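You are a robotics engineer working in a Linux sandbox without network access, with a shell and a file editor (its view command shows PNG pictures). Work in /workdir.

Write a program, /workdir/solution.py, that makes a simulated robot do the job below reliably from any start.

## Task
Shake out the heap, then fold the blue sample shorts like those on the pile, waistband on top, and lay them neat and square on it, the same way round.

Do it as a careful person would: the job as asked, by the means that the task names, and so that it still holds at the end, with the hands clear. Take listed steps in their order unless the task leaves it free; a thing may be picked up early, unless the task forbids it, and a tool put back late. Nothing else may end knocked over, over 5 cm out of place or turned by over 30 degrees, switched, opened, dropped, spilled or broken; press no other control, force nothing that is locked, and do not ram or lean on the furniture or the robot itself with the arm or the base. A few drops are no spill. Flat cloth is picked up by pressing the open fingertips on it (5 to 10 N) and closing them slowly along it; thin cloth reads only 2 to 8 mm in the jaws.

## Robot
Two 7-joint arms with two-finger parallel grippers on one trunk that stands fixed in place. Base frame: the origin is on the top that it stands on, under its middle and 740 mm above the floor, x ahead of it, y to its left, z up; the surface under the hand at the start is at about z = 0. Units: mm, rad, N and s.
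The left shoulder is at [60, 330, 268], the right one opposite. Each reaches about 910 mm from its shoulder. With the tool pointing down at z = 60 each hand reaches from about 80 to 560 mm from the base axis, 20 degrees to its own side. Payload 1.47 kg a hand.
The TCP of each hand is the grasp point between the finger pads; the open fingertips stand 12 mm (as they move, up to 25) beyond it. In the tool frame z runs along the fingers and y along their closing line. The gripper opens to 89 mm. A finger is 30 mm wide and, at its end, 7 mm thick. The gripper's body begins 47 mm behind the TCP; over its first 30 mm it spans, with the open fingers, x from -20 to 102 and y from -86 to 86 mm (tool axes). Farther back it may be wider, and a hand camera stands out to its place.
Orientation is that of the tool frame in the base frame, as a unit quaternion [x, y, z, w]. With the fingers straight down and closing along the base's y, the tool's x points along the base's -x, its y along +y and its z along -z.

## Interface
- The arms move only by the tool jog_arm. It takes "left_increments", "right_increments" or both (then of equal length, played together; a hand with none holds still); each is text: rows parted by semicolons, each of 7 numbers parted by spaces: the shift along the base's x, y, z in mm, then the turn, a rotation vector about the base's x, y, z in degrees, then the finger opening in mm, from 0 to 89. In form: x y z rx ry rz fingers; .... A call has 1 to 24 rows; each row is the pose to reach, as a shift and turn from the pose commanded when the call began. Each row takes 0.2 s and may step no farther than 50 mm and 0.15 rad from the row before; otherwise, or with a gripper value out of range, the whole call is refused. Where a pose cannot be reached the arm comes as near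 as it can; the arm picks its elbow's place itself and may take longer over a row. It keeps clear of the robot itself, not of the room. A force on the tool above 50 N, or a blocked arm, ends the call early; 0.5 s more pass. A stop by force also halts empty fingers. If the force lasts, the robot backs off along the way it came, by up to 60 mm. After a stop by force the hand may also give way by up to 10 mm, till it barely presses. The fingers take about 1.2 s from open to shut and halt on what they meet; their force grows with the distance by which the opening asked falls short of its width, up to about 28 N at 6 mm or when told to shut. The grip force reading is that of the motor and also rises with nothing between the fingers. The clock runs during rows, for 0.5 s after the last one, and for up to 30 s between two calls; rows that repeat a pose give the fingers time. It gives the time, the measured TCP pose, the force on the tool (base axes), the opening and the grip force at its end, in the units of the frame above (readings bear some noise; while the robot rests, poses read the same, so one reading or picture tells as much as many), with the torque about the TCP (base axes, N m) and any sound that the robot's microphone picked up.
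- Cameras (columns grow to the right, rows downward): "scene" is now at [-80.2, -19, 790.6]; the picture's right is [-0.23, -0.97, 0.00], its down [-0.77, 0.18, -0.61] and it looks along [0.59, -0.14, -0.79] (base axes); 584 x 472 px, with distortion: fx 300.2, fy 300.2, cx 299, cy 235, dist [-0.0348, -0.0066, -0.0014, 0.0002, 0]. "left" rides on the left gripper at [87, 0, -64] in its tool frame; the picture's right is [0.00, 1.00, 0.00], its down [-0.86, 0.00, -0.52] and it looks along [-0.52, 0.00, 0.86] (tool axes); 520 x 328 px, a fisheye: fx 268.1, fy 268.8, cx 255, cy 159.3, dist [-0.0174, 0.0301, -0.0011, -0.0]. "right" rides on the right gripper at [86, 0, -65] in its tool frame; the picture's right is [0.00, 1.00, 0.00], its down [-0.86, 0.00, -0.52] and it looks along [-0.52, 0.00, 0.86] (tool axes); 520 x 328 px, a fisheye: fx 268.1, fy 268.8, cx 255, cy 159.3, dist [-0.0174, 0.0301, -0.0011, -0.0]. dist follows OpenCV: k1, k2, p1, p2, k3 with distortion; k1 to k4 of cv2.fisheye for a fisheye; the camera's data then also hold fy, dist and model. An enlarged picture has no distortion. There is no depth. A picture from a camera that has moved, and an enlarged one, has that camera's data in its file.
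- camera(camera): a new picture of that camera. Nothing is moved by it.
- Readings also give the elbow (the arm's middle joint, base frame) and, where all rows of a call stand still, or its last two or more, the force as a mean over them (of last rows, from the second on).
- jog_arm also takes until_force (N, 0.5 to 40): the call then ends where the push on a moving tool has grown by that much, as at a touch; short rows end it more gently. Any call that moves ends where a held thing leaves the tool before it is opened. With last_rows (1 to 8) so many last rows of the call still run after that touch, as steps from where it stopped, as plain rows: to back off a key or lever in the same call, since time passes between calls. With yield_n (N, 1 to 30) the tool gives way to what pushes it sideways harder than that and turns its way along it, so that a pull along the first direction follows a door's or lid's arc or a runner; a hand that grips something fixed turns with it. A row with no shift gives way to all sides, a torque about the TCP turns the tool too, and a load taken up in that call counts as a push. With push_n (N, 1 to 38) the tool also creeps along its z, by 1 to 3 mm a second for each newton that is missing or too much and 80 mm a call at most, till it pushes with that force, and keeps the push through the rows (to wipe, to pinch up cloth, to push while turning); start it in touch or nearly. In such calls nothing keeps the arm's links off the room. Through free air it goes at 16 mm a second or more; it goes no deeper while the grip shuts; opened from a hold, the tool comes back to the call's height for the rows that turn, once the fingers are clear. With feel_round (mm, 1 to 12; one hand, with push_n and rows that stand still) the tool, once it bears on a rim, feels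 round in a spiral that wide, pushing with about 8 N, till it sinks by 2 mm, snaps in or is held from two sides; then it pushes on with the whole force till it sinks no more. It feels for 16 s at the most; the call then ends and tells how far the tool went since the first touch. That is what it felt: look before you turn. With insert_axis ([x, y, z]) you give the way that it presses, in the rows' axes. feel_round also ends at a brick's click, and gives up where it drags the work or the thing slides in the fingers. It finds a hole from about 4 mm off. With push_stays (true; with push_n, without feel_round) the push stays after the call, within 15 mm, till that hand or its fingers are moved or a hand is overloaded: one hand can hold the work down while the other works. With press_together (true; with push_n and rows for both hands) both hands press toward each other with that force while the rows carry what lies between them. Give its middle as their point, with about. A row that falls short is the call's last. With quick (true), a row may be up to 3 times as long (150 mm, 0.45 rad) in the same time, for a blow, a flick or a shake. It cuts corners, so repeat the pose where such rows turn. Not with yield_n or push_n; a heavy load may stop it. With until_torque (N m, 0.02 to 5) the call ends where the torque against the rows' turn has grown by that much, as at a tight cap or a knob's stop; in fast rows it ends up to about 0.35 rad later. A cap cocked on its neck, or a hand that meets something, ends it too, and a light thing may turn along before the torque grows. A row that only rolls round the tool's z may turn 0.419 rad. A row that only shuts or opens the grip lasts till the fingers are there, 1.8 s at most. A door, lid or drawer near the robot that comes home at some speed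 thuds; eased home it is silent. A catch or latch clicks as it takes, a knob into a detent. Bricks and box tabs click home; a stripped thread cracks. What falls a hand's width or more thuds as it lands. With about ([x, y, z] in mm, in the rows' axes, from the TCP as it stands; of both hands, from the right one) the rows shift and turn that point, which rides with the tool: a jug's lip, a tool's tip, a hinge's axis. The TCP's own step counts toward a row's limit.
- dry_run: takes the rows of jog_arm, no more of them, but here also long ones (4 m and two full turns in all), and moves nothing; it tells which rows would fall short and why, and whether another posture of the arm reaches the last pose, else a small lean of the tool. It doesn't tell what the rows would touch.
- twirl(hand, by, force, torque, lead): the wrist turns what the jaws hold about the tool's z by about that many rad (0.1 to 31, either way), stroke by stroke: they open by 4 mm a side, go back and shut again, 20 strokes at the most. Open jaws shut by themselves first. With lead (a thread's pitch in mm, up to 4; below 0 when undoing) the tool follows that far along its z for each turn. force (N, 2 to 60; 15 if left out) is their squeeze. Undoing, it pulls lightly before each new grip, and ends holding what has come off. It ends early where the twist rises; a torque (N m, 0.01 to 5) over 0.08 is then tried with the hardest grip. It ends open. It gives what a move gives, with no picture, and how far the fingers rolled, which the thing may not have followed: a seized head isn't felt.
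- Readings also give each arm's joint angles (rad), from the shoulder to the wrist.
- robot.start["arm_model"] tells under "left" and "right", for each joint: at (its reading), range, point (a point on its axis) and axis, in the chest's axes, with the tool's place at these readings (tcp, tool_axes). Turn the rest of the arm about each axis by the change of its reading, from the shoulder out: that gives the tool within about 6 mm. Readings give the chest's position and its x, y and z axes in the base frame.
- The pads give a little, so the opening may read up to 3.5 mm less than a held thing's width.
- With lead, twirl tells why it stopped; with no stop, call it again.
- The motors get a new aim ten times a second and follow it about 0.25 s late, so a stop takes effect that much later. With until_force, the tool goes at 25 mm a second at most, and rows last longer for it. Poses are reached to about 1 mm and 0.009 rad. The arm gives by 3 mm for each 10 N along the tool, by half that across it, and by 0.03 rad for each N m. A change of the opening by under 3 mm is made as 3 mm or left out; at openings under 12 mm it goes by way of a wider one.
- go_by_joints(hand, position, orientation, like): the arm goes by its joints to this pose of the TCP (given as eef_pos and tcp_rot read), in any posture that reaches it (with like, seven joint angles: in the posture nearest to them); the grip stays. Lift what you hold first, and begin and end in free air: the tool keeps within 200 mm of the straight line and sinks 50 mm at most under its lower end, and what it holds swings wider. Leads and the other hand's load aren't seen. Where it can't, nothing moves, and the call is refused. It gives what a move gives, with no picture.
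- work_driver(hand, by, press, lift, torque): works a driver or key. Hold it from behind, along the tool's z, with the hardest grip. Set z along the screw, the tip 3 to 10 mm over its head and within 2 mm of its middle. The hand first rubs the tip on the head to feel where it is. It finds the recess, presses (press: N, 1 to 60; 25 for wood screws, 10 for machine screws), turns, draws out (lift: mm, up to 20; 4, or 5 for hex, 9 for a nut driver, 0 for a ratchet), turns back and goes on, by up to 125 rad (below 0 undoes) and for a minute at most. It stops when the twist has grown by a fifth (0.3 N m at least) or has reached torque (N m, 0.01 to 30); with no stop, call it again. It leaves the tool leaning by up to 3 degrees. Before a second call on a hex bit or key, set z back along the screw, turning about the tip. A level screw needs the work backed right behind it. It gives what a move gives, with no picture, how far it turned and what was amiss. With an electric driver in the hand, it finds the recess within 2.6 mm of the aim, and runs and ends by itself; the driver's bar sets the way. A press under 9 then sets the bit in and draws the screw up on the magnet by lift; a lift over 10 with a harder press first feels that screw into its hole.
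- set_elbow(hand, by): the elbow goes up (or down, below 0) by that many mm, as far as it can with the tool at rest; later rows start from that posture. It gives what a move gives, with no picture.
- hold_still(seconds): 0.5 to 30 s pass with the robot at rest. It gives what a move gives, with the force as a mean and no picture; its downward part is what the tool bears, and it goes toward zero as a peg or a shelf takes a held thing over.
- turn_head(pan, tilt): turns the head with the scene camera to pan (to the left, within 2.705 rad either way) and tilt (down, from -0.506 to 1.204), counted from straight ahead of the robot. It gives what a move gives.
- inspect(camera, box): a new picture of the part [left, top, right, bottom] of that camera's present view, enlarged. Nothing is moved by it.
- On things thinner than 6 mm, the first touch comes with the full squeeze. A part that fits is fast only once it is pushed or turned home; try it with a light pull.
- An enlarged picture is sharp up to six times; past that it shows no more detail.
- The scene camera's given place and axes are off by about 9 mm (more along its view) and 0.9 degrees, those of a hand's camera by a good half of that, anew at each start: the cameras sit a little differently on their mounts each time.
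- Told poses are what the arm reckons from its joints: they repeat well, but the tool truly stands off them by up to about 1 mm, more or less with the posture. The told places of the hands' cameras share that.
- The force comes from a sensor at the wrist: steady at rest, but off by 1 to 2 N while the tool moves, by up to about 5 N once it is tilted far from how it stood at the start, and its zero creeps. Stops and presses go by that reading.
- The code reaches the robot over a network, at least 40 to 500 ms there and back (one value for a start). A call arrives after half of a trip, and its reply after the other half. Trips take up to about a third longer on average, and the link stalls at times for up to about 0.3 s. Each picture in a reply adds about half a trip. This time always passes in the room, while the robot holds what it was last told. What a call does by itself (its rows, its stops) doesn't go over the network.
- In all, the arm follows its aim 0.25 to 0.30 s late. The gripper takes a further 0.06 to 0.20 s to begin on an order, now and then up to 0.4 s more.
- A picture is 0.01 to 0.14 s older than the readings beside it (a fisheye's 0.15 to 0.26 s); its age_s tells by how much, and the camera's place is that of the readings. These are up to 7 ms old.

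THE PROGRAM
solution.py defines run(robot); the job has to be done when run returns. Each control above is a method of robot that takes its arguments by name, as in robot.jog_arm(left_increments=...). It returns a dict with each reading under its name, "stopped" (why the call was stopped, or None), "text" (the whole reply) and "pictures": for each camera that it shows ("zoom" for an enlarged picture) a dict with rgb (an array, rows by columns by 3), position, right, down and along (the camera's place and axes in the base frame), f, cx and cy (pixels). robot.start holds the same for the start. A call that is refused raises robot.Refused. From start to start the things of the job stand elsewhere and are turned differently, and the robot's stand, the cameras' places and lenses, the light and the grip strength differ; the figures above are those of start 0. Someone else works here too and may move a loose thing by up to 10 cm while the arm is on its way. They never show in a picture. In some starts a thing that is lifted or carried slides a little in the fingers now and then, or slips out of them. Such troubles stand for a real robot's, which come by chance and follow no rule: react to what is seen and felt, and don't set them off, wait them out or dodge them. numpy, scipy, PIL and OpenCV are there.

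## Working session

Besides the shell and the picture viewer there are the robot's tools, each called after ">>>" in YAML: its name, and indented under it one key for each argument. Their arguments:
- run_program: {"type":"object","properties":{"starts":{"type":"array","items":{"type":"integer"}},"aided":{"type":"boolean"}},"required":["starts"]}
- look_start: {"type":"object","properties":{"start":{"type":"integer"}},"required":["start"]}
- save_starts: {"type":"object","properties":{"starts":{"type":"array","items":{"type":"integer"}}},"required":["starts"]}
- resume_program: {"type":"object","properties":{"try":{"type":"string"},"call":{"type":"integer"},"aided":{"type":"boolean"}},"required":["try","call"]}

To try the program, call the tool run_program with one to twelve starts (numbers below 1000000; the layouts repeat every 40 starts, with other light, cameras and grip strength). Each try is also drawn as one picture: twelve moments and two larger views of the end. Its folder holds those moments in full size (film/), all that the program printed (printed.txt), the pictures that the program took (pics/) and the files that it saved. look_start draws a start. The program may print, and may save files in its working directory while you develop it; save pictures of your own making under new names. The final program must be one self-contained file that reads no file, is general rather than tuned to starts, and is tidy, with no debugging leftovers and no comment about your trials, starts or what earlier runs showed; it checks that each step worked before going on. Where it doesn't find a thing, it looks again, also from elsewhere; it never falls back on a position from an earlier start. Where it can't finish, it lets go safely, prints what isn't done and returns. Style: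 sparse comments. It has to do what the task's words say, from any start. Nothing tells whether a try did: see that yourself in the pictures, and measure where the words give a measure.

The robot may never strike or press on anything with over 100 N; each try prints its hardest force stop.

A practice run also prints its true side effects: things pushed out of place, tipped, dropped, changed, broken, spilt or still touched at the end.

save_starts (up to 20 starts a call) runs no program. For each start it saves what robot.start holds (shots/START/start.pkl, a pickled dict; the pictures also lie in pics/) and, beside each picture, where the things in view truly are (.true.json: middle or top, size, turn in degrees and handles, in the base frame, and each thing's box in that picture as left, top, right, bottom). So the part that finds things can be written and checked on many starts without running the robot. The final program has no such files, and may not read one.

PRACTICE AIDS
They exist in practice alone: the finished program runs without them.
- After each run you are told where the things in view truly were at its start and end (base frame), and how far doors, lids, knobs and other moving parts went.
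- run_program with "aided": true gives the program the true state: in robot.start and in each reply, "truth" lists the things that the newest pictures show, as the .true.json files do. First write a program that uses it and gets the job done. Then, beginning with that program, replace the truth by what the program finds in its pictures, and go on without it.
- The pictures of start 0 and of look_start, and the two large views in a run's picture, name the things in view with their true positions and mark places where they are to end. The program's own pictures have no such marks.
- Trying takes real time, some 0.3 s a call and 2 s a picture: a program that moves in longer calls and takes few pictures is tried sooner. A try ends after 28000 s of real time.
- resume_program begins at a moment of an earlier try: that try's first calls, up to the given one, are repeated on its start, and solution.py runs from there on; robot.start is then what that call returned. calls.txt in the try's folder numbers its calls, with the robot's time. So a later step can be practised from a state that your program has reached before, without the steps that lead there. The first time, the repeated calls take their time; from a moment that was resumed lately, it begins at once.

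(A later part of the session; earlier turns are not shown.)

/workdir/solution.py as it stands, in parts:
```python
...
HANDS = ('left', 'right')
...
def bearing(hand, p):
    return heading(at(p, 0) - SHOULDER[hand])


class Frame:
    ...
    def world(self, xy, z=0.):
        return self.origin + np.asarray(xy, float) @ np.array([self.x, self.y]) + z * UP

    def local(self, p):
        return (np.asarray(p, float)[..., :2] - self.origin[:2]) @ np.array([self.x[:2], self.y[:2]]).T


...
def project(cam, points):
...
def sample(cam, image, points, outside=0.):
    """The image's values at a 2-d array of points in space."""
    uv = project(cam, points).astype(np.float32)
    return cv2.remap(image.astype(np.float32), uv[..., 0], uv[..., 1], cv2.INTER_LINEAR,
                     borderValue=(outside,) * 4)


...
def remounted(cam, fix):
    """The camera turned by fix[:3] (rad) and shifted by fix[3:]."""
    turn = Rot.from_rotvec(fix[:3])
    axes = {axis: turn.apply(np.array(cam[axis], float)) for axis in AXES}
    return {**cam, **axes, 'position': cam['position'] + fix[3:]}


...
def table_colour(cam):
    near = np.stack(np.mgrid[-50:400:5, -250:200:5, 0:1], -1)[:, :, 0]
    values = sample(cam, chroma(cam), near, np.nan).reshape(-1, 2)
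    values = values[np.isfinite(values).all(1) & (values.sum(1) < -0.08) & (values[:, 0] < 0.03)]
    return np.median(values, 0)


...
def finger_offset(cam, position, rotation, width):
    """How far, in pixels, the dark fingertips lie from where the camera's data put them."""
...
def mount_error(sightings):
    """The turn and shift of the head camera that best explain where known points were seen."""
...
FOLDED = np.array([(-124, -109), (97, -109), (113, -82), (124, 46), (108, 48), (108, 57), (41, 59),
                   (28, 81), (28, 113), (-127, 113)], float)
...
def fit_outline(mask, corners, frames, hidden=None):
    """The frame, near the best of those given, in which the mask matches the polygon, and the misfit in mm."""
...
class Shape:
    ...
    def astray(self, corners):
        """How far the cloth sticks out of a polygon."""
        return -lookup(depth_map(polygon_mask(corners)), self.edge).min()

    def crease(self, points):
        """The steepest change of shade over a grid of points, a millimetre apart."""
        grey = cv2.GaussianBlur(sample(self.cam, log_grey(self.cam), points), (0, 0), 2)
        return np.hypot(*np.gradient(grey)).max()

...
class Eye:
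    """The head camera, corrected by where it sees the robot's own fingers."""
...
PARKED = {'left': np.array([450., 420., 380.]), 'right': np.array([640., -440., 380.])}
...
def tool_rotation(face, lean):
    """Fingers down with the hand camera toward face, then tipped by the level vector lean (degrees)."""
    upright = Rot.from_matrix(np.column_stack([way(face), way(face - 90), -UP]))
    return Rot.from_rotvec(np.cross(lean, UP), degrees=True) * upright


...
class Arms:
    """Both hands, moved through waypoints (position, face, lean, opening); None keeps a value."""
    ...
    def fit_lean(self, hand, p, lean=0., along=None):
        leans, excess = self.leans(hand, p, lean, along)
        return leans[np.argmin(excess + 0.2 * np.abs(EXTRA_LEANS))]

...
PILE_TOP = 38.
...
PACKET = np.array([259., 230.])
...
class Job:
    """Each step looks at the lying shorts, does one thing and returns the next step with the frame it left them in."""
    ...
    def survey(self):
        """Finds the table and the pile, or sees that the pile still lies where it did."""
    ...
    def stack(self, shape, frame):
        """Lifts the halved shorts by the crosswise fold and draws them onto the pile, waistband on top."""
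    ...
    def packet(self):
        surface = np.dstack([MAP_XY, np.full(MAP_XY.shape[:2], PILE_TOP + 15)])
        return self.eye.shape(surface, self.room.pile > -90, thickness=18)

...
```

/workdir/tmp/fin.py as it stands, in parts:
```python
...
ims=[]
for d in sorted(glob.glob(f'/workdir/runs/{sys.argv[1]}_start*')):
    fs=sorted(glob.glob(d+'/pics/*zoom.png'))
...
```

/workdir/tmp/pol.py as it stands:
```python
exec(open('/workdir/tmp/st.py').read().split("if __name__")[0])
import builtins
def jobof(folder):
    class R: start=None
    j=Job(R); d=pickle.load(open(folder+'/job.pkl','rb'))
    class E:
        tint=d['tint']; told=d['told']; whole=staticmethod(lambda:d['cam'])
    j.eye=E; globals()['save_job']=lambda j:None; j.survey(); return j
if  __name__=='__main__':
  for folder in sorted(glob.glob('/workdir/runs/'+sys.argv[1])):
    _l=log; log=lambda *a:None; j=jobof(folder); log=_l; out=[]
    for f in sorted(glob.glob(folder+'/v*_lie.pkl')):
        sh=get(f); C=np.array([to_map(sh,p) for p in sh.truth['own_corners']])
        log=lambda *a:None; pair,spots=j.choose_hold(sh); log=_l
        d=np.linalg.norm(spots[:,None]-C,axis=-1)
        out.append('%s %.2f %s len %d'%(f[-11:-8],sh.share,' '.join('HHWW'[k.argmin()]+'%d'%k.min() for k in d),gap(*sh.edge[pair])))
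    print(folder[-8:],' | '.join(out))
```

View /workdir/tmp/a.jpg

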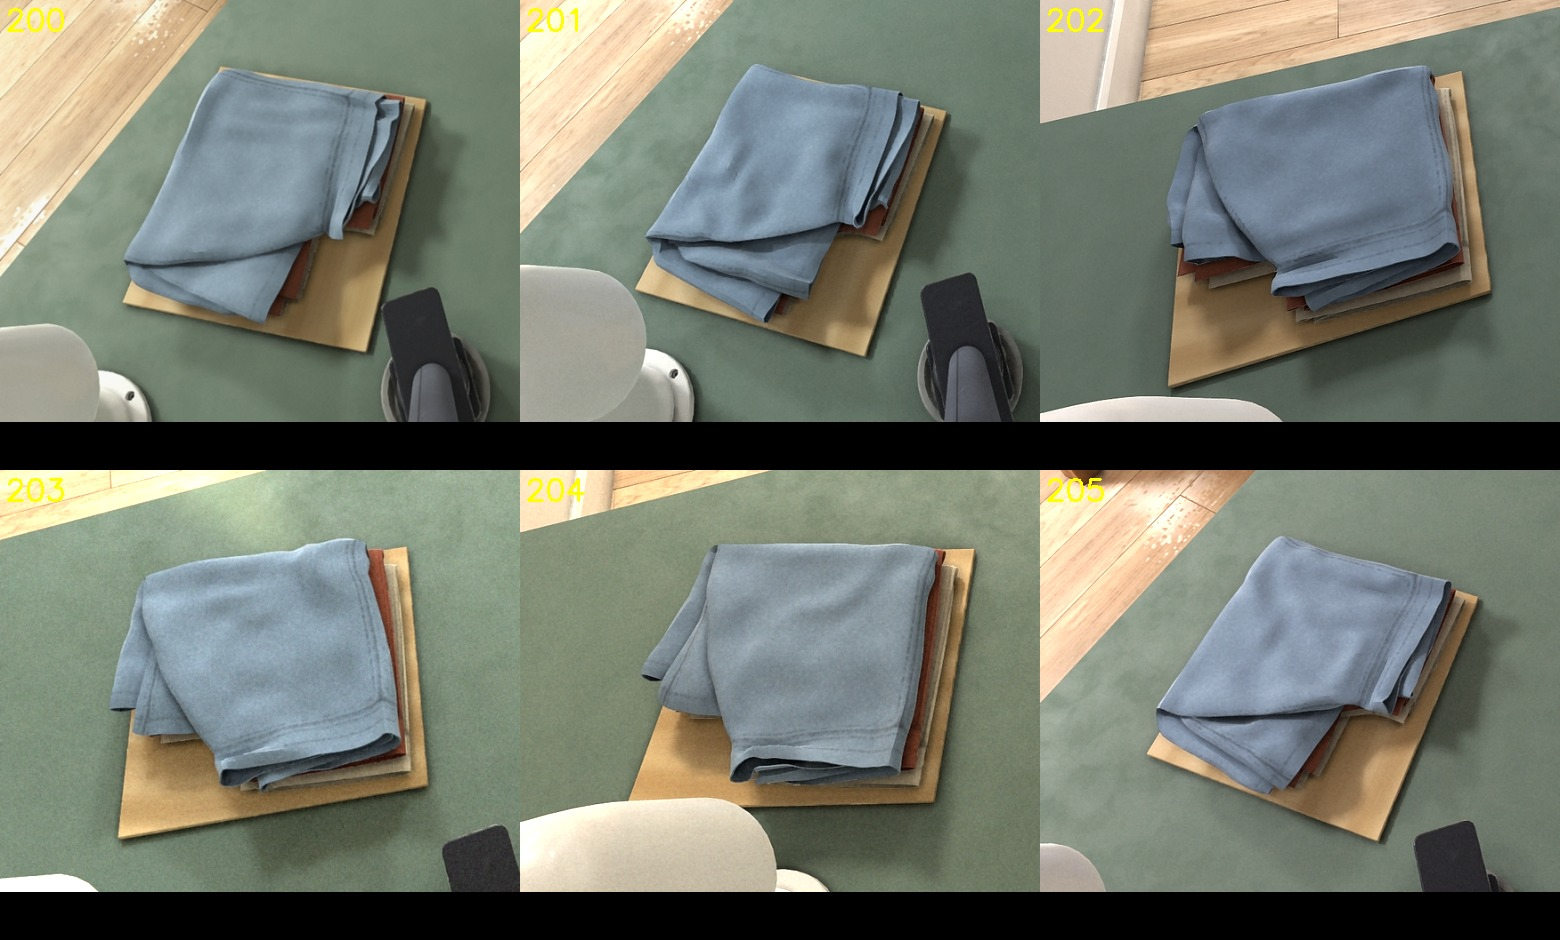

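View /workdir/tmp/b.jpg

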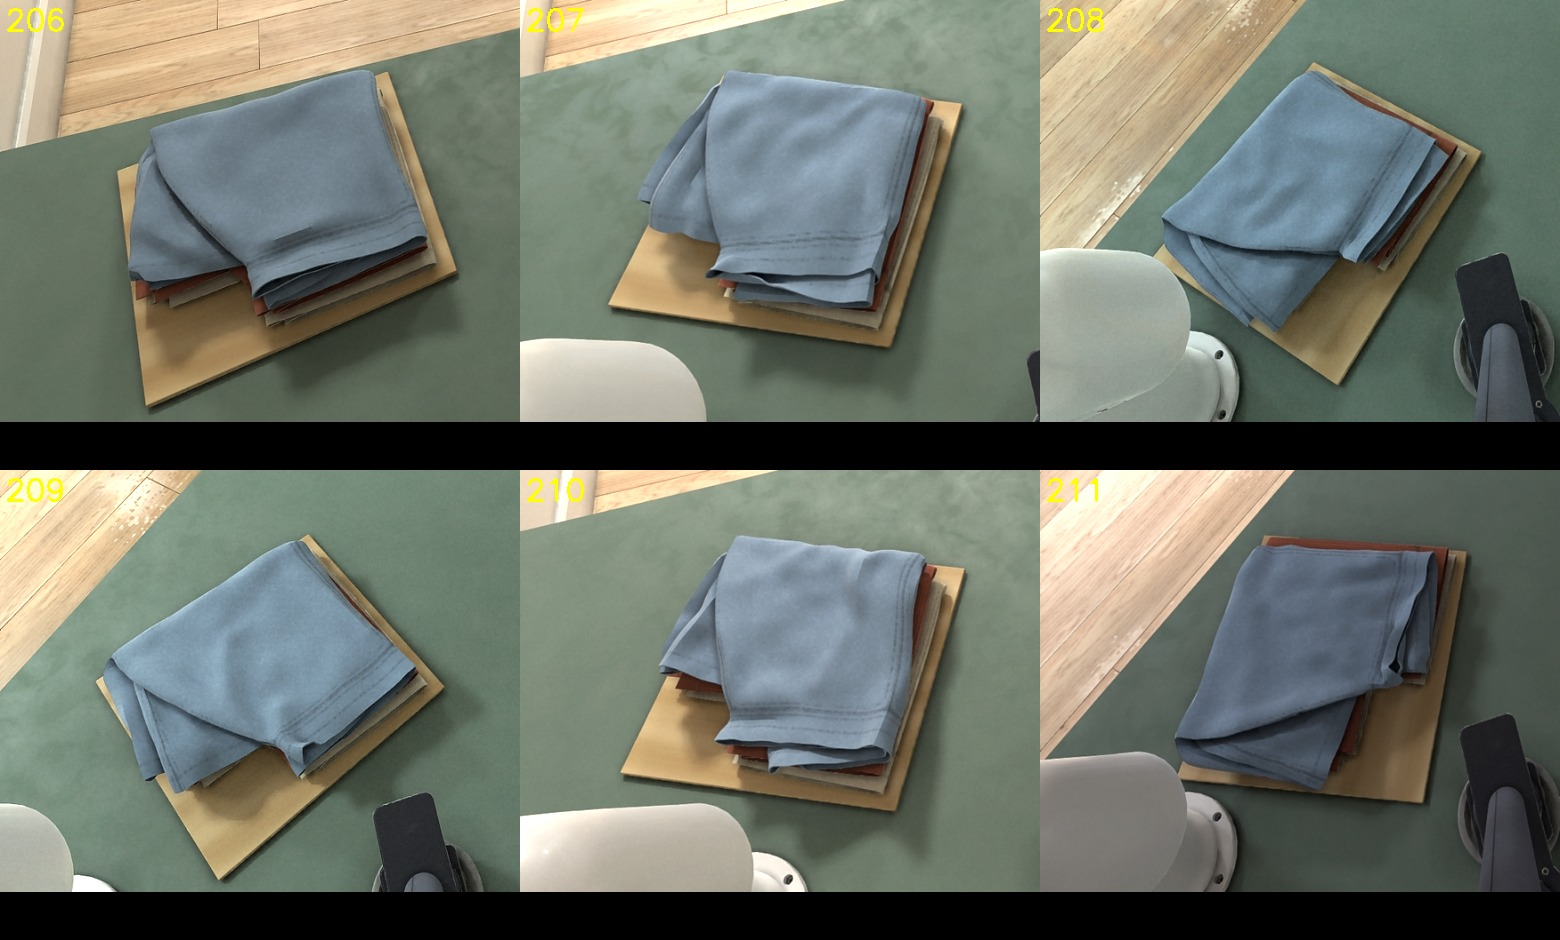

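```bash
cd /workdir; cat > tmp/tr.py <<'E'
import numpy as np,sys
def show(s,pile,turn,mid,own,neck):
    a=np.radians(turn); R=np.array([[np.cos(a),np.sin(a)],[-np.sin(a),np.cos(a)]])
    L=lambda p:(R@(np.array(p[:2])-pile)).round().astype(int).tolist()+[int(p[2])]
    P=np.array([L(p)[:2] for p in own+[neck]])
    print(s,'mid',L(mid),'H',L(own[0]),L(own[1]),'W',L(own[2]),L(own[3]),'neck',L(neck),'max out',(np.abs(P)-[129.5,115]).max())
if __name__=='__main__':
  show(200,(239,113),153,[254,114,48],[[102,140,52],[121,145,43],[156,51,56],[186,13,53]],[275,-38,54])
  show(201,(234,144),150,[254,138,48],[[115,136,52],[100,180,39],[160,77,59],[177,44,45]],[285,-15,57])
  show(202,(378,301),93,[386,281,48],[[348,411,49],[326,392,51],[260,300,30],[274,324,56]],[275,171,66])
  show(203,(306,154),82,[314,141,47],[[294,282,46],[267,266,41],[183,168,35],[198,198,58]],[189,52,67])
  show(204,(308,279),75,[305,263,47],[[315,409,47],[289,399,42],[195,319,29],[197,328,61]],[161,197,66])
  show(205,(288,97),146,[307,95,47],[[167,150,38],[169,130,47],[219,0,40],[209,29,57]],[326,-60,65])
  show(206,(400,284),100,[411,258,48],[[350,384,39],[347,375,47],[287,278,38],[296,282,58]],[309,133,52])
  show(207,(326,225),66,[322,209,48],[[311,350,38],[339,356,39],[235,292,62],[219,269,35]],[172,156,59])
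  show(208,(214,167),135,[226,165,48],[[86,211,42],[98,242,37],[118,123,68],[120,118,47]],[211,8,39])
  show(209,(255,119),116,[264,109,47],[[174,228,45],[156,199,44],[140,87,39],[147,82,66]],[206,-43,56])
  show(210,(303,261),67,[302,238,48],[[307,377,39],[307,379,60],[177,283,45],[216,319,57]],[165,180,70])
  show(211,(214,157),159,[225,163,47],[[87,175,31],[81,166,43],[157,51,31],[153,76,62]],[274,21,61])
E
python3 tmp/tr.py; cat runs/045_start211/printed.txt; grep -n "" runs/045_start211/calls.txt | awk 'NR%60==0'
```

```text
200 mid [-13, -8, 48] H [134, 38, 52] [120, 25, 43] W [46, 93, 56] [2, 113, 53] neck [-101, 118, 54] max out 4.5
201 mid [-20, -5, 48] H [99, 66, 52] [134, 36, 39] W [31, 95, 59] [-1, 115, 45] neck [-124, 112, 57] max out 4.5
202 mid [-20, -7, 48] H [111, 24, 49] [94, 47, 51] W [5, 118, 30] [28, 103, 56] neck [-124, 110, 66] max out 3.0
203 mid [-12, -10, 47] H [125, 30, 46] [105, 54, 41] W [-3, 124, 35] [29, 113, 58] neck [-117, 102, 67] max out 9.0
204 mid [-16, -1, 47] H [127, 27, 47] [111, 49, 42] W [9, 120, 29] [19, 120, 61] neck [-117, 121, 66] max out 6.0
205 mid [-17, -9, 47] H [130, 24, 38] [117, 39, 47] W [3, 119, 40] [27, 101, 57] neck [-119, 109, 65] max out 4.0
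206 mid [-28, -6, 48] H [107, 32, 39] [99, 36, 47] W [14, 112, 38] [16, 103, 58] neck [-133, 116, 52] max out 3.5
207 mid [-16, -3, 48] H [108, 65, 38] [125, 41, 39] W [24, 110, 62] [-3, 116, 35] neck [-126, 113, 59] max out 1.0
208 mid [-10, -7, 48] H [122, 59, 42] [135, 29, 37] W [37, 99, 68] [32, 101, 47] neck [-110, 115, 39] max out 5.5
209 mid [-13, -4, 47] H [133, 25, 45] [115, 54, 44] W [22, 117, 39] [14, 113, 66] neck [-124, 115, 56] max out 3.5
210 mid [-22, -8, 48] H [108, 42, 39] [110, 42, 60] W [-29, 125, 45] [19, 103, 57] neck [-128, 95, 70] max out 10.0
211 mid [-8, -10, 47] H [125, 29, 31] [127, 39, 43] W [15, 119, 31] [28, 97, 62] neck [-105, 105, 61] max out 4.0
Trying again: the folded shorts do not have the size and place of the pile.
Trying again: the cloth slipped out of the fingers.
Trying again: the folded shorts do not have the size and place of the pile.
Trying again: the folded shorts do not have the size and place of the pile.
The shorts lie folded on the pile and measure 247 by 233 mm.
60:60 79.2 s jog_arm
120:120 187.8 s jog_arm
180:180 285.6 s camera
240:240 384.2 s jog_arm
300:300 469.4 s inspect
360:360 588.7 s jog_arm
420:420 671.7 s jog_arm
480:480 763.5 s camera
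540:540 864.6 s jog_arm
600:600 982.4 s jog_arm
660:660 1057.8 s jog_arm
720:720 1175.2 s jog_arm
```

View /workdir/runs/045_start211/film.png

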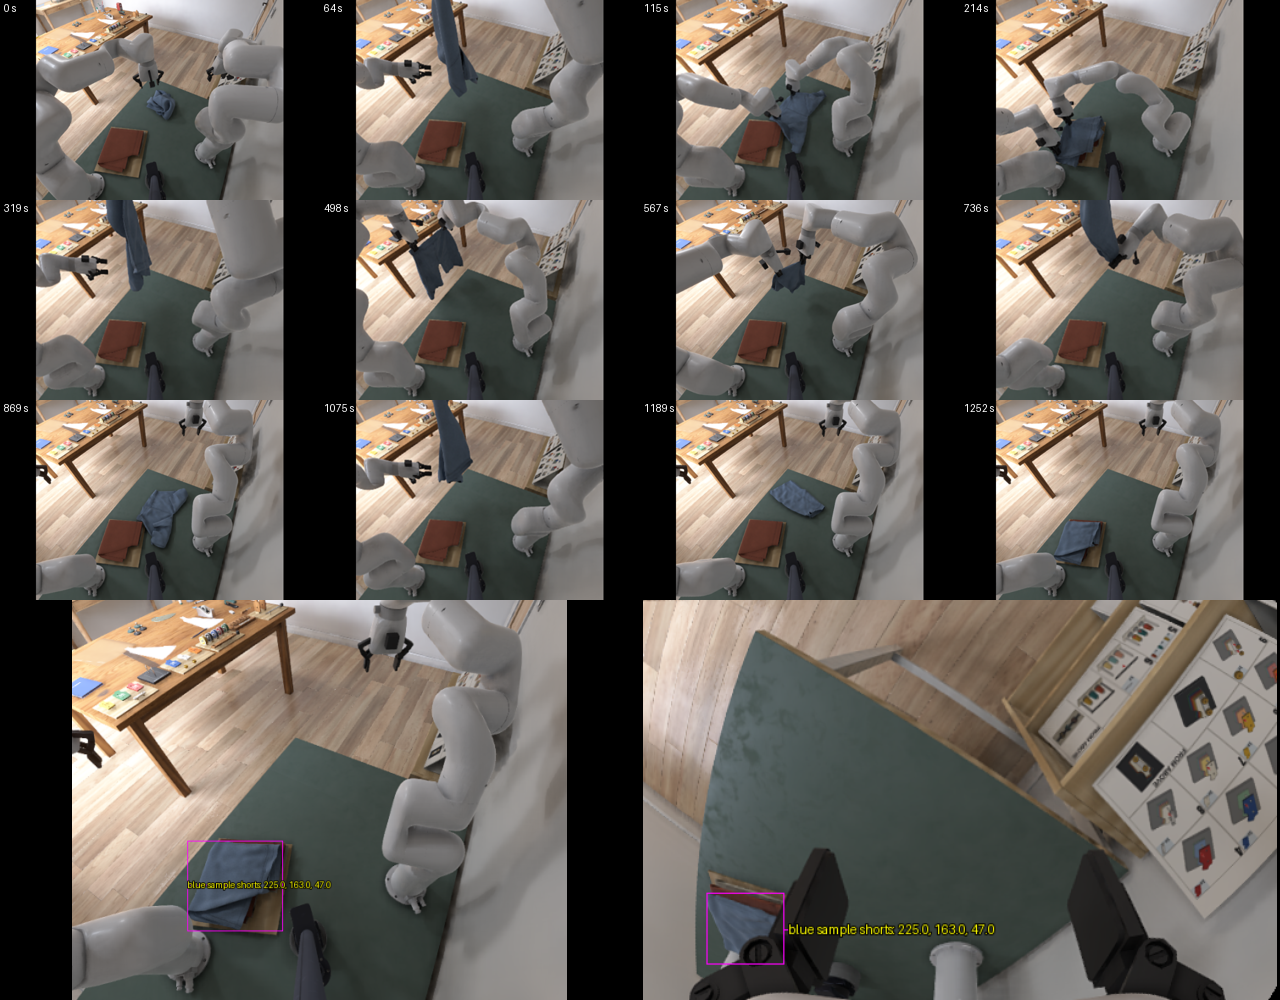

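```bash
cd /workdir; cat tmp/t6.py | head -50; head -24 runs/045_start211/calls.txt; ls runs/045_start211/pics | head -24; cat runs/045_start211/pics/$(ls runs/045_start211/pics | grep zoom.json | head -1)
```

```text
exec(open('/workdir/tmp/fake.py').read().split("if __name__=='__main__':\n  for folder")[0])
P={0: ([239.0, 113.0], 153.0), 1: ([234.0, 145.0], 150.0), 2:([371,298],91), 3: ([306.0, 154.0], 82.0), 4: ([306.0, 280.0], 74.0), 5: ([288.0, 97.0], 146.0), 6: ([399.0, 283.0], 100.0), 7: ([325.0, 227.0], 66.0), 8: ([213.0, 167.0], 135.0), 9: ([255.0, 119.0], 116.0), 10: ([301.0, 263.0], 67.0), 11: ([214.0, 157.0], 159.0), 12: ([197.0, 114.0], 134.0), 13: ([325.0, 274.0], 73.0), 14: ([185.0, 159.0], 140.0), 15: ([332.0, 199.0], 108.0), 16: ([208.0, 138.0], 157.0), 17: ([228.0, 178.0], 135.0), 18: ([275.0, 134.0], 128.0), 19: ([303.0, 99.0], 129.0), 20: ([223.0, 139.0], 117.0), 21: ([259.0, 114.0], 142.0), 22: ([316.0, 148.0], 105.0), 23: ([224.0, 175.0], 138.0), 24: ([253.0, 130.0], 123.0), 25: ([217.0, 174.0], 132.0), 27: ([176.0, 139.0], 144.0), 28: ([268.0, 100.0], 138.0), 29: ([214.0, 80.0], 142.0), 30: ([295.0, 148.0], 134.0), 31: ([304.0, 124.0], 142.0), 32: ([321.0, 201.0], 67.0), 33: ([206.0, 128.0], 136.0), 34: ([185.0, 114.0], 135.0), 35: ([313.0, 160.0], 93.0), 36: ([310.0, 218.0], 76.0), 37: ([200.0, 112.0], 139.0), 38: ([288.0, 120.0], 144.0), 39: ([301.0, 83.0], 131.0)}
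B=(2,3,4,6,7,10,13,15,22,26,32,35,36)
ST={0:(810,-158,790),1:(847,-121,795),2:(776,-122,791)}
def synth(s):
    k,s=divmod(s,100)
    j=Job(Fake()); t=Table.__new__(Table); Frame.__init__(t,*(((560,-388),90) if s in B else (ST[k][:2],135))); t.wall=760 if s in B else ST[k][2]
    j.arms.table=t; j.pile=Frame(*P[s]); j.room=Room(j.arms,np.ones((560,650),bool),j.pile); j.survey=lambda:j.pile
    return j
snap_packet=lambda *a:None; Job.packet=lambda s:None
def flat(frame,poly):
    sh=Shape.__new__(Shape); sh.mask=polygon_mask(frame.world(poly)); sh.cells=MAP_XY[sh.mask]; sh.edge=outline(sh.mask); return sh
if __name__=='__main__':
  for s in ([int(a) for a in sys.argv[1:]] or P):
    j=synth(s); out=[]; log=lambda *a:out.append(' '.join(map(str,a))[:60]) if a[0][:5] in('BLOCK',) else None
    mins=[]
    def log_jog(a,g): mins.append((arms_apart({h:(a.position(h),*a.stance(h)) for h in HANDS}),*[np.linalg.norm(a.stance(h)[1]) for h in HANDS]))
    try:
        hold={h:np.array(p) for h,p in level(400,260,0).items()}
        st=[level(x,265,z) for x,z in [(470, 420), (470,290),(290,290), (70, 105), (0,LOW)]]
        _,f=j.room.arrange([(None,yaw,(yaw/20)**2,dict(cloth=scatter(WHOLE) - [25, 0], pairs=[[(-10, 0), (320, 0)]],bare=[(320, y) for y in (-70, 0, 70)],holds=st,beyond=[(410, y) for y in (-150, 0, 150)])) for yaw in range(-60,61,6)])
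        ov=lambda fr,poly:' %d%%'%(100*(lookup(j.room.bare,fr.world(scatter(poly)))<0).mean()); g=j.hang_halves(f.point(-5,0),f.point(330,0)); out.append(ov(f,WHOLE-[25,0])+ov(g,HALF)); out.append('open %s %d half %s %d'%(f.origin[:2],f.yaw,g.origin[:2],g.yaw)); mins.clear()
        j.stack(flat(g,HALF*[1,0.93]),g)
    except Retry as e: out.append('RETRY '+str(e))
    print(s,' | '.join(out),'min %d'%min(m[0] for m in mins), 'lean',np.array(mins[-3][1:]))
1 3.4 s go_by_joints
2 5.1 s jog_arm
3 9.3 s go_by_joints
4 10.4 s turn_head
5 10.5 s camera
6 12.2 s jog_arm
7 12.3 s inspect
8 12.4 s inspect
9 14.1 s jog_arm
10 14.2 s inspect
11 14.3 s inspect
12 16.3 s jog_arm
13 16.4 s inspect
14 16.5 s inspect
15 16.7 s camera
16 16.8 s camera
17 16.9 s camera
18 17.2 s inspect
19 17.4 s inspect
20 20.2 s jog_arm
21 21.4 s jog_arm
22 25.4 s jog_arm
23 27.2 s jog_arm
24 30.4 s jog_arm
000_left.json
000_left.png
000_right.json
000_right.png
000_scene.json
000_scene.png
007_scene.json
007_scene.png
009_zoom.json
009_zoom.png
010_zoom.json
010_zoom.png
012_zoom.json
012_zoom.png
013_zoom.json
013_zoom.png
016_zoom.json
016_zoom.png
017_zoom.json
017_zoom.png
018_left.json
018_left.png
019_right.json
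019_right.png
{"position": [-85.4, -23.2, 785.8], "right": [-0.2968, -0.9549, 0.0], "down": [-0.7919, 0.2461, -0.5588], "along": [0.5336, -0.1659, -0.8293], "f": 2161.4, "cx": 903.2, "cy": 676.9, "age_s": 0.041}
```

```bash
cd /workdir; cat tmp/fake.py | head -40; cat > tmp/rp.py <<'E'
"""re-measure every inspected packet of a final run from its saved pictures"""
import sys,glob,json
sys.path.insert(0,'/workdir')
from solution import *
np.set_printoptions(precision=0,suppress=True,linewidth=200)
def load(p):
    c={k:(np.array(v) if isinstance(v,list) else v) for k,v in json.load(open(p[:-4]+'.json')).items()}; c['rgb']=cv2.imread(p)[:,:,::-1]; return c
class R: start=None
def one(d):
    calls=[l.split() for l in open(d+'/calls.txt') if l.strip()]
    pics=[f for f in sorted(glob.glob(d+'/pics/*.png'),key=lambda f:int(f.split('/')[-1].split('_')[0])) if '/000_' not in f]
    shots=[i for i,c in enumerate(calls) if c[-1] in('camera','inspect')]
    assert len(shots)==len(pics),(len(shots),len(pics))
    pic=dict(zip(shots,pics)); told=load(pics[0]); arms=Arms(R); S=[]
    spots=[(h,np.array(p,float)) for s in (((560, 20, 190), (560, -330, 190)), ((430, 250, 170), (430, -150, 220)), PARKED.values()) for h,p in zip(HANDS,s)]
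    for f,(h,p) in zip(pics[1:7],spots):
        c=load(f); q=tool_rotation(bearing(h,p),arms.fit_lean(h,p,0)); o=finger_offset(c,p,q,88.9)
        if o is not None: t=p+q.apply([0,0,6]); S.append((c,t,project(c,t)+o))
    fix=mount_error(S); j=Job(R); e=j.eye=Eye.__new__(Eye); e.tint=table_colour(told); e.fix=fix; e.told=told
    e.whole=lambda:remounted(load(pics[9]),fix); j.survey(); out=[]; ims=[]
    names=' '+''.join(c[-1][0] for c in calls)
    import re
    for m in re.finditer(r'ci+j(i+)j',names):
        k=m.start(1)-1; n=len(m.group(1))
        if float(calls[k][1])-float(calls[k-2][1])>5.5: continue
        q=[remounted(load(pic[i]),fix) for i in range(k,k+n)]
        if 'zoom' not in pic[k]: continue
        e.close_up=lambda *a:q[0]; e.tiles=lambda *a:q[1:]
        try: sh=j.packet()
        except Exception: continue
        if sh is None: continue
        xy=j.pile.local(sh.cells); proud=np.array([-xy.min(0),xy.max(0)])-PACKET/2; fr,mis=fit_outline(sh.mask,FOLDED,[j.pile])
        x,y=fr.local(sh.waist).T
        out.append('%s t%s proud(xlo ylo xhi yhi) %s size %s turn %.1f misfit %.1f astray %d crease %.2f band %d'%(d[-3:],calls[k][1],proud.ravel(),proud.sum(0),fr.yaw-j.pile.yaw,mis,sh.astray(fr.world(FOLDED)),sh.crease(fr.world(np.stack(np.mgrid[-100:0,-80:80],-1),PILE_TOP+15)),((x<30)&(np.abs(y-105)<22)).sum()))
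        g=np.stack(np.mgrid[-190:190:1.,-190:190:1.],-1)[::-1,::-1].transpose(1,0,2)
        im=sample(sh.cam,sh.cam['rgb'],j.pile.world(g,53))[::-1,:,::-1]; im=np.clip(im*170/np.percentile(im,85),0,255).astype(np.uint8).copy()
        cv2.polylines(im,[np.array([(int(190-a),int(190+b)) for a,b in FOLDED])],True,(255,255,0),1)
        cv2.putText(im,'%s %s'%(d[-3:],calls[k][1]),(5,25),0,0.8,(0,255,255),2); ims.append(im)
    return ['%s pile %s %.0f'%(d[-3:],j.pile.origin[:2],j.pile.yaw)]+out,ims
if __name__=='__main__':
    from concurrent.futures import ProcessPoolExecutor
    A=[]
    with ProcessPoolExecutor(2) as ex:
        for o,ims in ex.map(one,sorted(glob.glob(f'/workdir/runs/{sys.argv[1]}_start*'))): print('\n'.join(o)); A+=ims
    A+=[A[0]*0]*(-len(A)%5); cv2.imwrite('/workdir/tmp/a.jpg',np.vstack([np.hstack(A[i:i+5]) for i in range(0,len(A),5)]))
E
python3 tmp/rp.py 045
```

```text
# a dry run of the motion code against a fake robot, with saved shapes for the looks
exec(open('/workdir/tmp/pol.py').read().split("if  __name__")[0])
import re,time
class Fake:
    class Refused(Exception): pass
    def __init__(s):
        s.r={'clock':0,'stopped':None,'text':''}
        for h in HANDS: s.r.update({h+'_eef_pos':PARKED[h],h+'_tcp_rot':tool_rotation(bearing(h,PARKED[h]),np.zeros(3)).as_quat(),h+'_width':89,h+'_grip_force':20,h+'_contact_force':[0,0,0],h+'_joint angles':[0]*7,h+'_elbow':[0,0,0]})
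        s.start=dict(s.r)
    def jog_arm(s,**k):
        for h in HANDS:
            if h+'_increments' in k:
                R=np.array([[float(v) for v in r.split()] for r in k[h+'_increments'].split(';')]); assert len(R)<=24
                d=np.linalg.norm(np.diff(np.vstack([[0]*3,R[:,:3]]),axis=0),axis=1).max(); assert d<=(150 if k.get('quick') else 50),d
                q=Rot.from_rotvec(np.vstack([[0]*3,R[:,3:6]]),degrees=True); a=(q[1:]*q[:-1].inv()).magnitude().max(); assert a<=(0.45 if k.get('quick') else 0.15),a
                s.r[h+'_eef_pos']=s.r[h+'_eef_pos']+R[-1,:3]; s.r[h+'_tcp_rot']=(q[-1]*Rot.from_quat(s.r[h+'_tcp_rot'])).as_quat(); s.r[h+'_width']=max(4,R[-1,6])
        s.r['clock']+=0.6+0.2*len(R); return dict(s.r)
log=lambda *a:None; log_jog=lambda *a:None; snap_shape=snap_hang=snap_half=lambda *a,**k:None
if __name__=='__main__':
  for folder in sys.argv[1:]:
    j=jobof('/workdir/runs/'+folder); j.robot=Fake(); t=j.arms.table; j.arms=j.room.arms=Arms(j.robot); j.arms.table=t
    j.hanging=lambda:np.array([(d,y) for d in range(40,370,5) for y in range(-140,141,5)])
    log=lambda *a:print('  ',*a); frame=None
    for f in sorted(glob.glob('/workdir/runs/'+folder+'/v*_lie.pkl')):
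        t0=time.time(); c=j.robot.r['clock']; step,frame=j.open_out(get(f),frame); print(f[-12:],step.__name__,j.holds,'%.1f s cpu, %.0f s'%(time.time()-t0,j.robot.r['clock']-c))
    log=lambda *a:None
200 pile [238. 113.] 152
200 t275.9 proud(xlo ylo xhi yhi) [21. -7. 12. 30.] size [33. 23.] turn -1.6 misfit 9.2 astray 39 crease 0.03 band 128
200 t565.9 proud(xlo ylo xhi yhi) [-9. -0.  1. -1.] size [-8. -1.] turn -2.4 misfit 3.8 astray 3 crease 0.08 band 77
201 pile [233. 144.] 149
201 t243.1 proud(xlo ylo xhi yhi) [ 1. -2.  3. -2.] size [ 4. -4.] turn 1.6 misfit 4.3 astray 8 crease 0.06 band 106
202 pile [373. 297.] 91
202 t419.0 proud(xlo ylo xhi yhi) [ -2.  -1. -12.   2.] size [-15.   1.] turn -2.0 misfit 4.2 astray 5 crease 0.09 band 103
203 pile [304. 151.] 81
203 t266.8 proud(xlo ylo xhi yhi) [-6. -1.  1.  4.] size [-6.  2.] turn 1.4 misfit 3.3 astray 5 crease 0.02 band 119
204 pile [303. 276.] 73
204 t253.6 proud(xlo ylo xhi yhi) [-8. -7.  3.  8.] size [-4.  2.] turn -1.4 misfit 3.2 astray 4 crease 0.02 band 79
205 pile [288.  97.] 144
205 t274.3 proud(xlo ylo xhi yhi) [ -5.  -3. -16.   7.] size [-21.   4.] turn -3.8 misfit 4.0 astray 1 crease 0.03 band 118
205 t600.3 proud(xlo ylo xhi yhi) [-2. -4.  4.  1.] size [ 2. -3.] turn 0.1 misfit 3.9 astray 6 crease 0.04 band 95
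206 pile [395. 279.] 99
206 t239.5 proud(xlo ylo xhi yhi) [  2.   2. -19.  -3.] size [-17.  -1.] turn -3.7 misfit 5.2 astray 1 crease 0.10 band 62
207 pile [320. 225.] 65
207 t260.2 proud(xlo ylo xhi yhi) [-4. -8. -2.  2.] size [-7. -6.] turn 1.2 misfit 3.2 astray 4 crease 0.03 band 144
208 pile [214. 166.] 134
208 t252.7 proud(xlo ylo xhi yhi) [-11.   2.   3.  -4.] size [-8. -2.] turn -1.7 misfit 4.6 astray 6 crease 0.07 band 89
209 pile [254. 117.] 115
209 t310.0 proud(xlo ylo xhi yhi) [-7. -6.  4.  2.] size [-2. -4.] turn -1.4 misfit 2.8 astray 5 crease 0.03 band 195
210 pile [299. 259.] 66
210 t306.9 proud(xlo ylo xhi yhi) [  5.  -3. -12.  -1.] size [-7. -4.] turn 1.5 misfit 5.1 astray 3 crease 0.04 band 141
211 pile [212. 157.] 158
211 t251.6 proud(xlo ylo xhi yhi) [31.  9. 18. 23.] size [49. 32.] turn -7.1 misfit 8.5 astray 66 crease 0.03 band 263
211 t616.9 proud(xlo ylo xhi yhi) [-24.   2.  12.   5.] size [-12.   7.] turn -5.7 misfit 3.9 astray 1 crease 0.03 band 67
211 t1013.0 proud(xlo ylo xhi yhi) [-19.   0.  13.   7.] size [-6.  8.] turn -4.1 misfit 3.3 astray 3 crease 0.05 band 67
211 t1249.9 proud(xlo ylo xhi yhi) [-16.  -1.   4.   4.] size [-12.   2.] turn -0.9 misfit 4.2 astray 6 crease 0.07 band 45
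```

View /workdir/tmp/a.jpg

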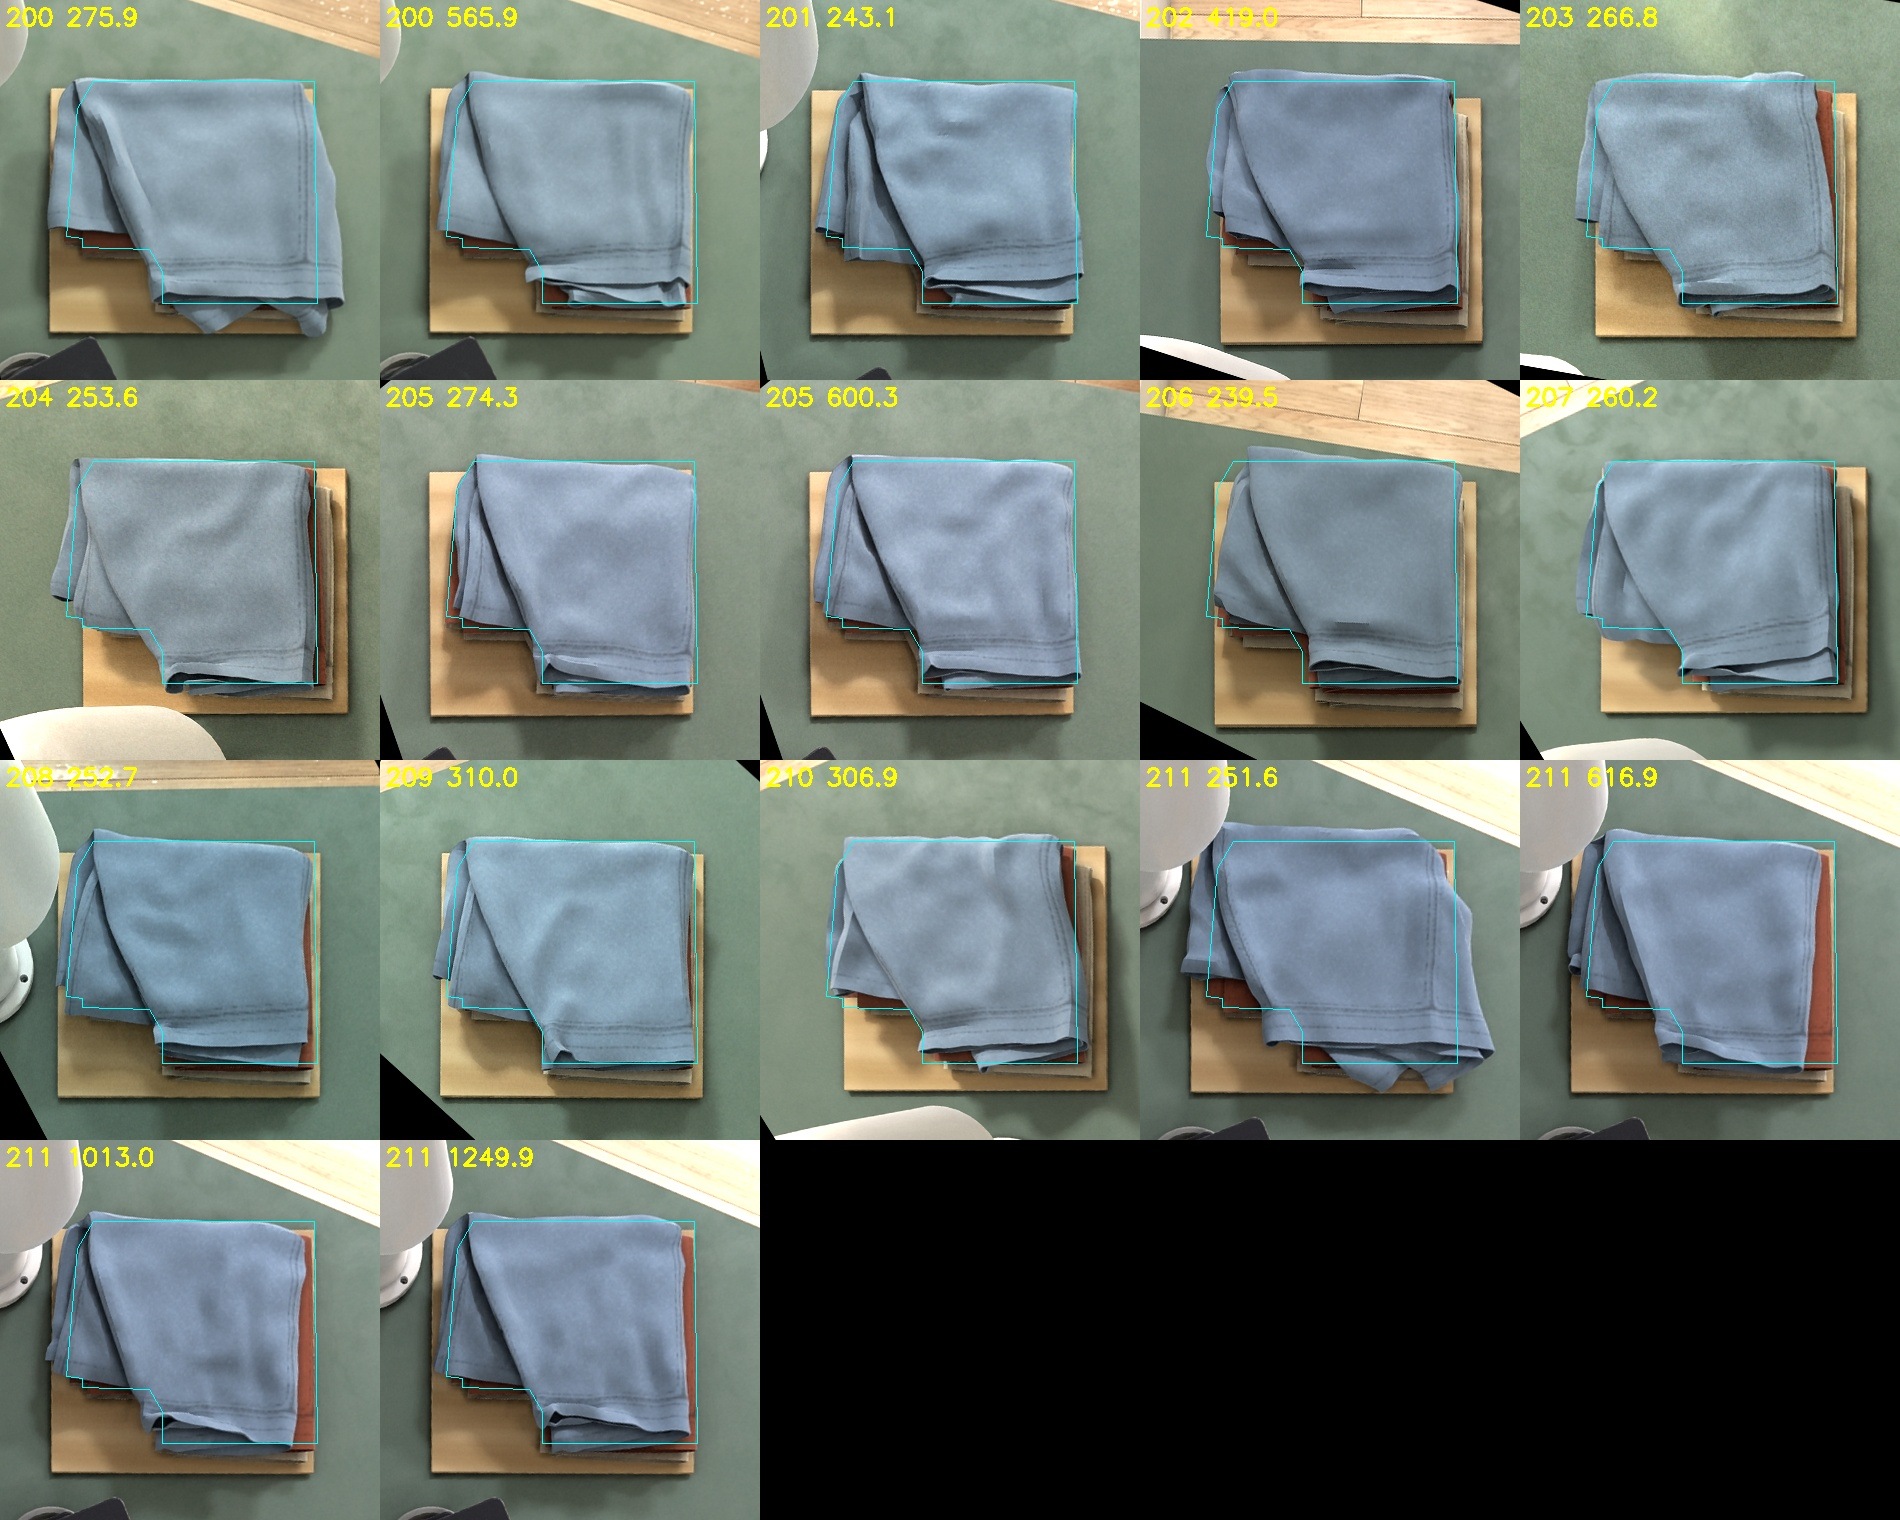

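```bash
cd /workdir; cat > tmp/seq.py <<'E'
import sys,glob,cv2,numpy as np
d=sys.argv[1]; t0,t1=map(float,sys.argv[2:4])
calls=[l.split() for l in open(d+'/calls.txt') if l.strip()]
pics=[f for f in sorted(glob.glob(d+'/pics/*.png'),key=lambda f:int(f.split('/')[-1].split('_')[0])) if '/000_' not in f]
shots=[i for i,c in enumerate(calls) if c[-1] in('camera','inspect')]
A=[]; last=-9; kind=''
for i,f in zip(shots,pics):
    t=float(calls[i][1]); k=f.split('_')[-1]
    if t0<=t<=t1 and (t-last>3):
        im=cv2.resize(cv2.imread(f),(300,230),interpolation=cv2.INTER_AREA); cv2.putText(im,'%.0f %s'%(t,k[:-4]),(5,20),0,0.6,(0,255,255),2); A.append(im); last=t
A+=[A[0]*0]*(-len(A)%6); cv2.imwrite('/workdir/tmp/a.jpg',np.vstack([np.hstack(A[i:i+6]) for i in range(0,len(A),6)]))
print(' '.join('%s%s'%(c[1],'' if c[-1]=='jog_arm' else c[-1][0]) for c in calls if t0<=float(c[1])<=t1))
E
python3 tmp/seq.py runs/045_start211 250 475
```

```text
251.5 251.6i 251.8i 251.9i 253.7 255.9 257.1 257.2c 257.4i 257.6i 257.7i 259.9 261.3 269.5 271.5 273.3 276.1 279.6 281.4 282.7 282.8c 283.0c 283.2c 283.5c 285.2 285.3c 285.6c 285.8c 286.0c 288.8 294.4 296.1 297.7 300.7 300.8i 302.6 304.0 305.2 315.9 316.9 317.0c 318.1 318.2c 318.4c 318.6c 318.9c 320.6 320.7c 320.9c 321.2c 321.4c 324.0 327.2 329.2 332.1 332.2i 337.7 339.3 341.6 342.4 347.8 349.8 351.6 353.5 355.8g 355.9c 356.1i 356.3i 358.4 359.5 363.3 364.7 367.2 369.4 371.3 372.6 372.7c 372.9c 373.2c 373.4c 375.2 375.3c 375.5c 375.7c 375.9c 378.5 384.2 385.8 387.5 390.5 390.6i 392.4 393.8 395.1 404.6 405.6 405.7c 407.0 407.1c 407.3c 407.5c 407.7c 409.5 409.6c 409.9c 410.1c 410.3c 413.1 415.9 417.7 419.1 419.2c 419.5c 419.7c 419.9c 421.7 421.8c 422.0c 422.2c 422.5c 425.2 430.9 432.7 434.1 434.2c 435.3 435.4c 435.8c 436.0c 436.2c 438.0 438.1c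 438.3c 438.6c 438.8c 441.6 447.2 449.0 450.9 453.8 453.9i 459.6 465.0 466.6 469.1 469.1c 469.4i 469.5i 469.7i 472.2 473.2
```

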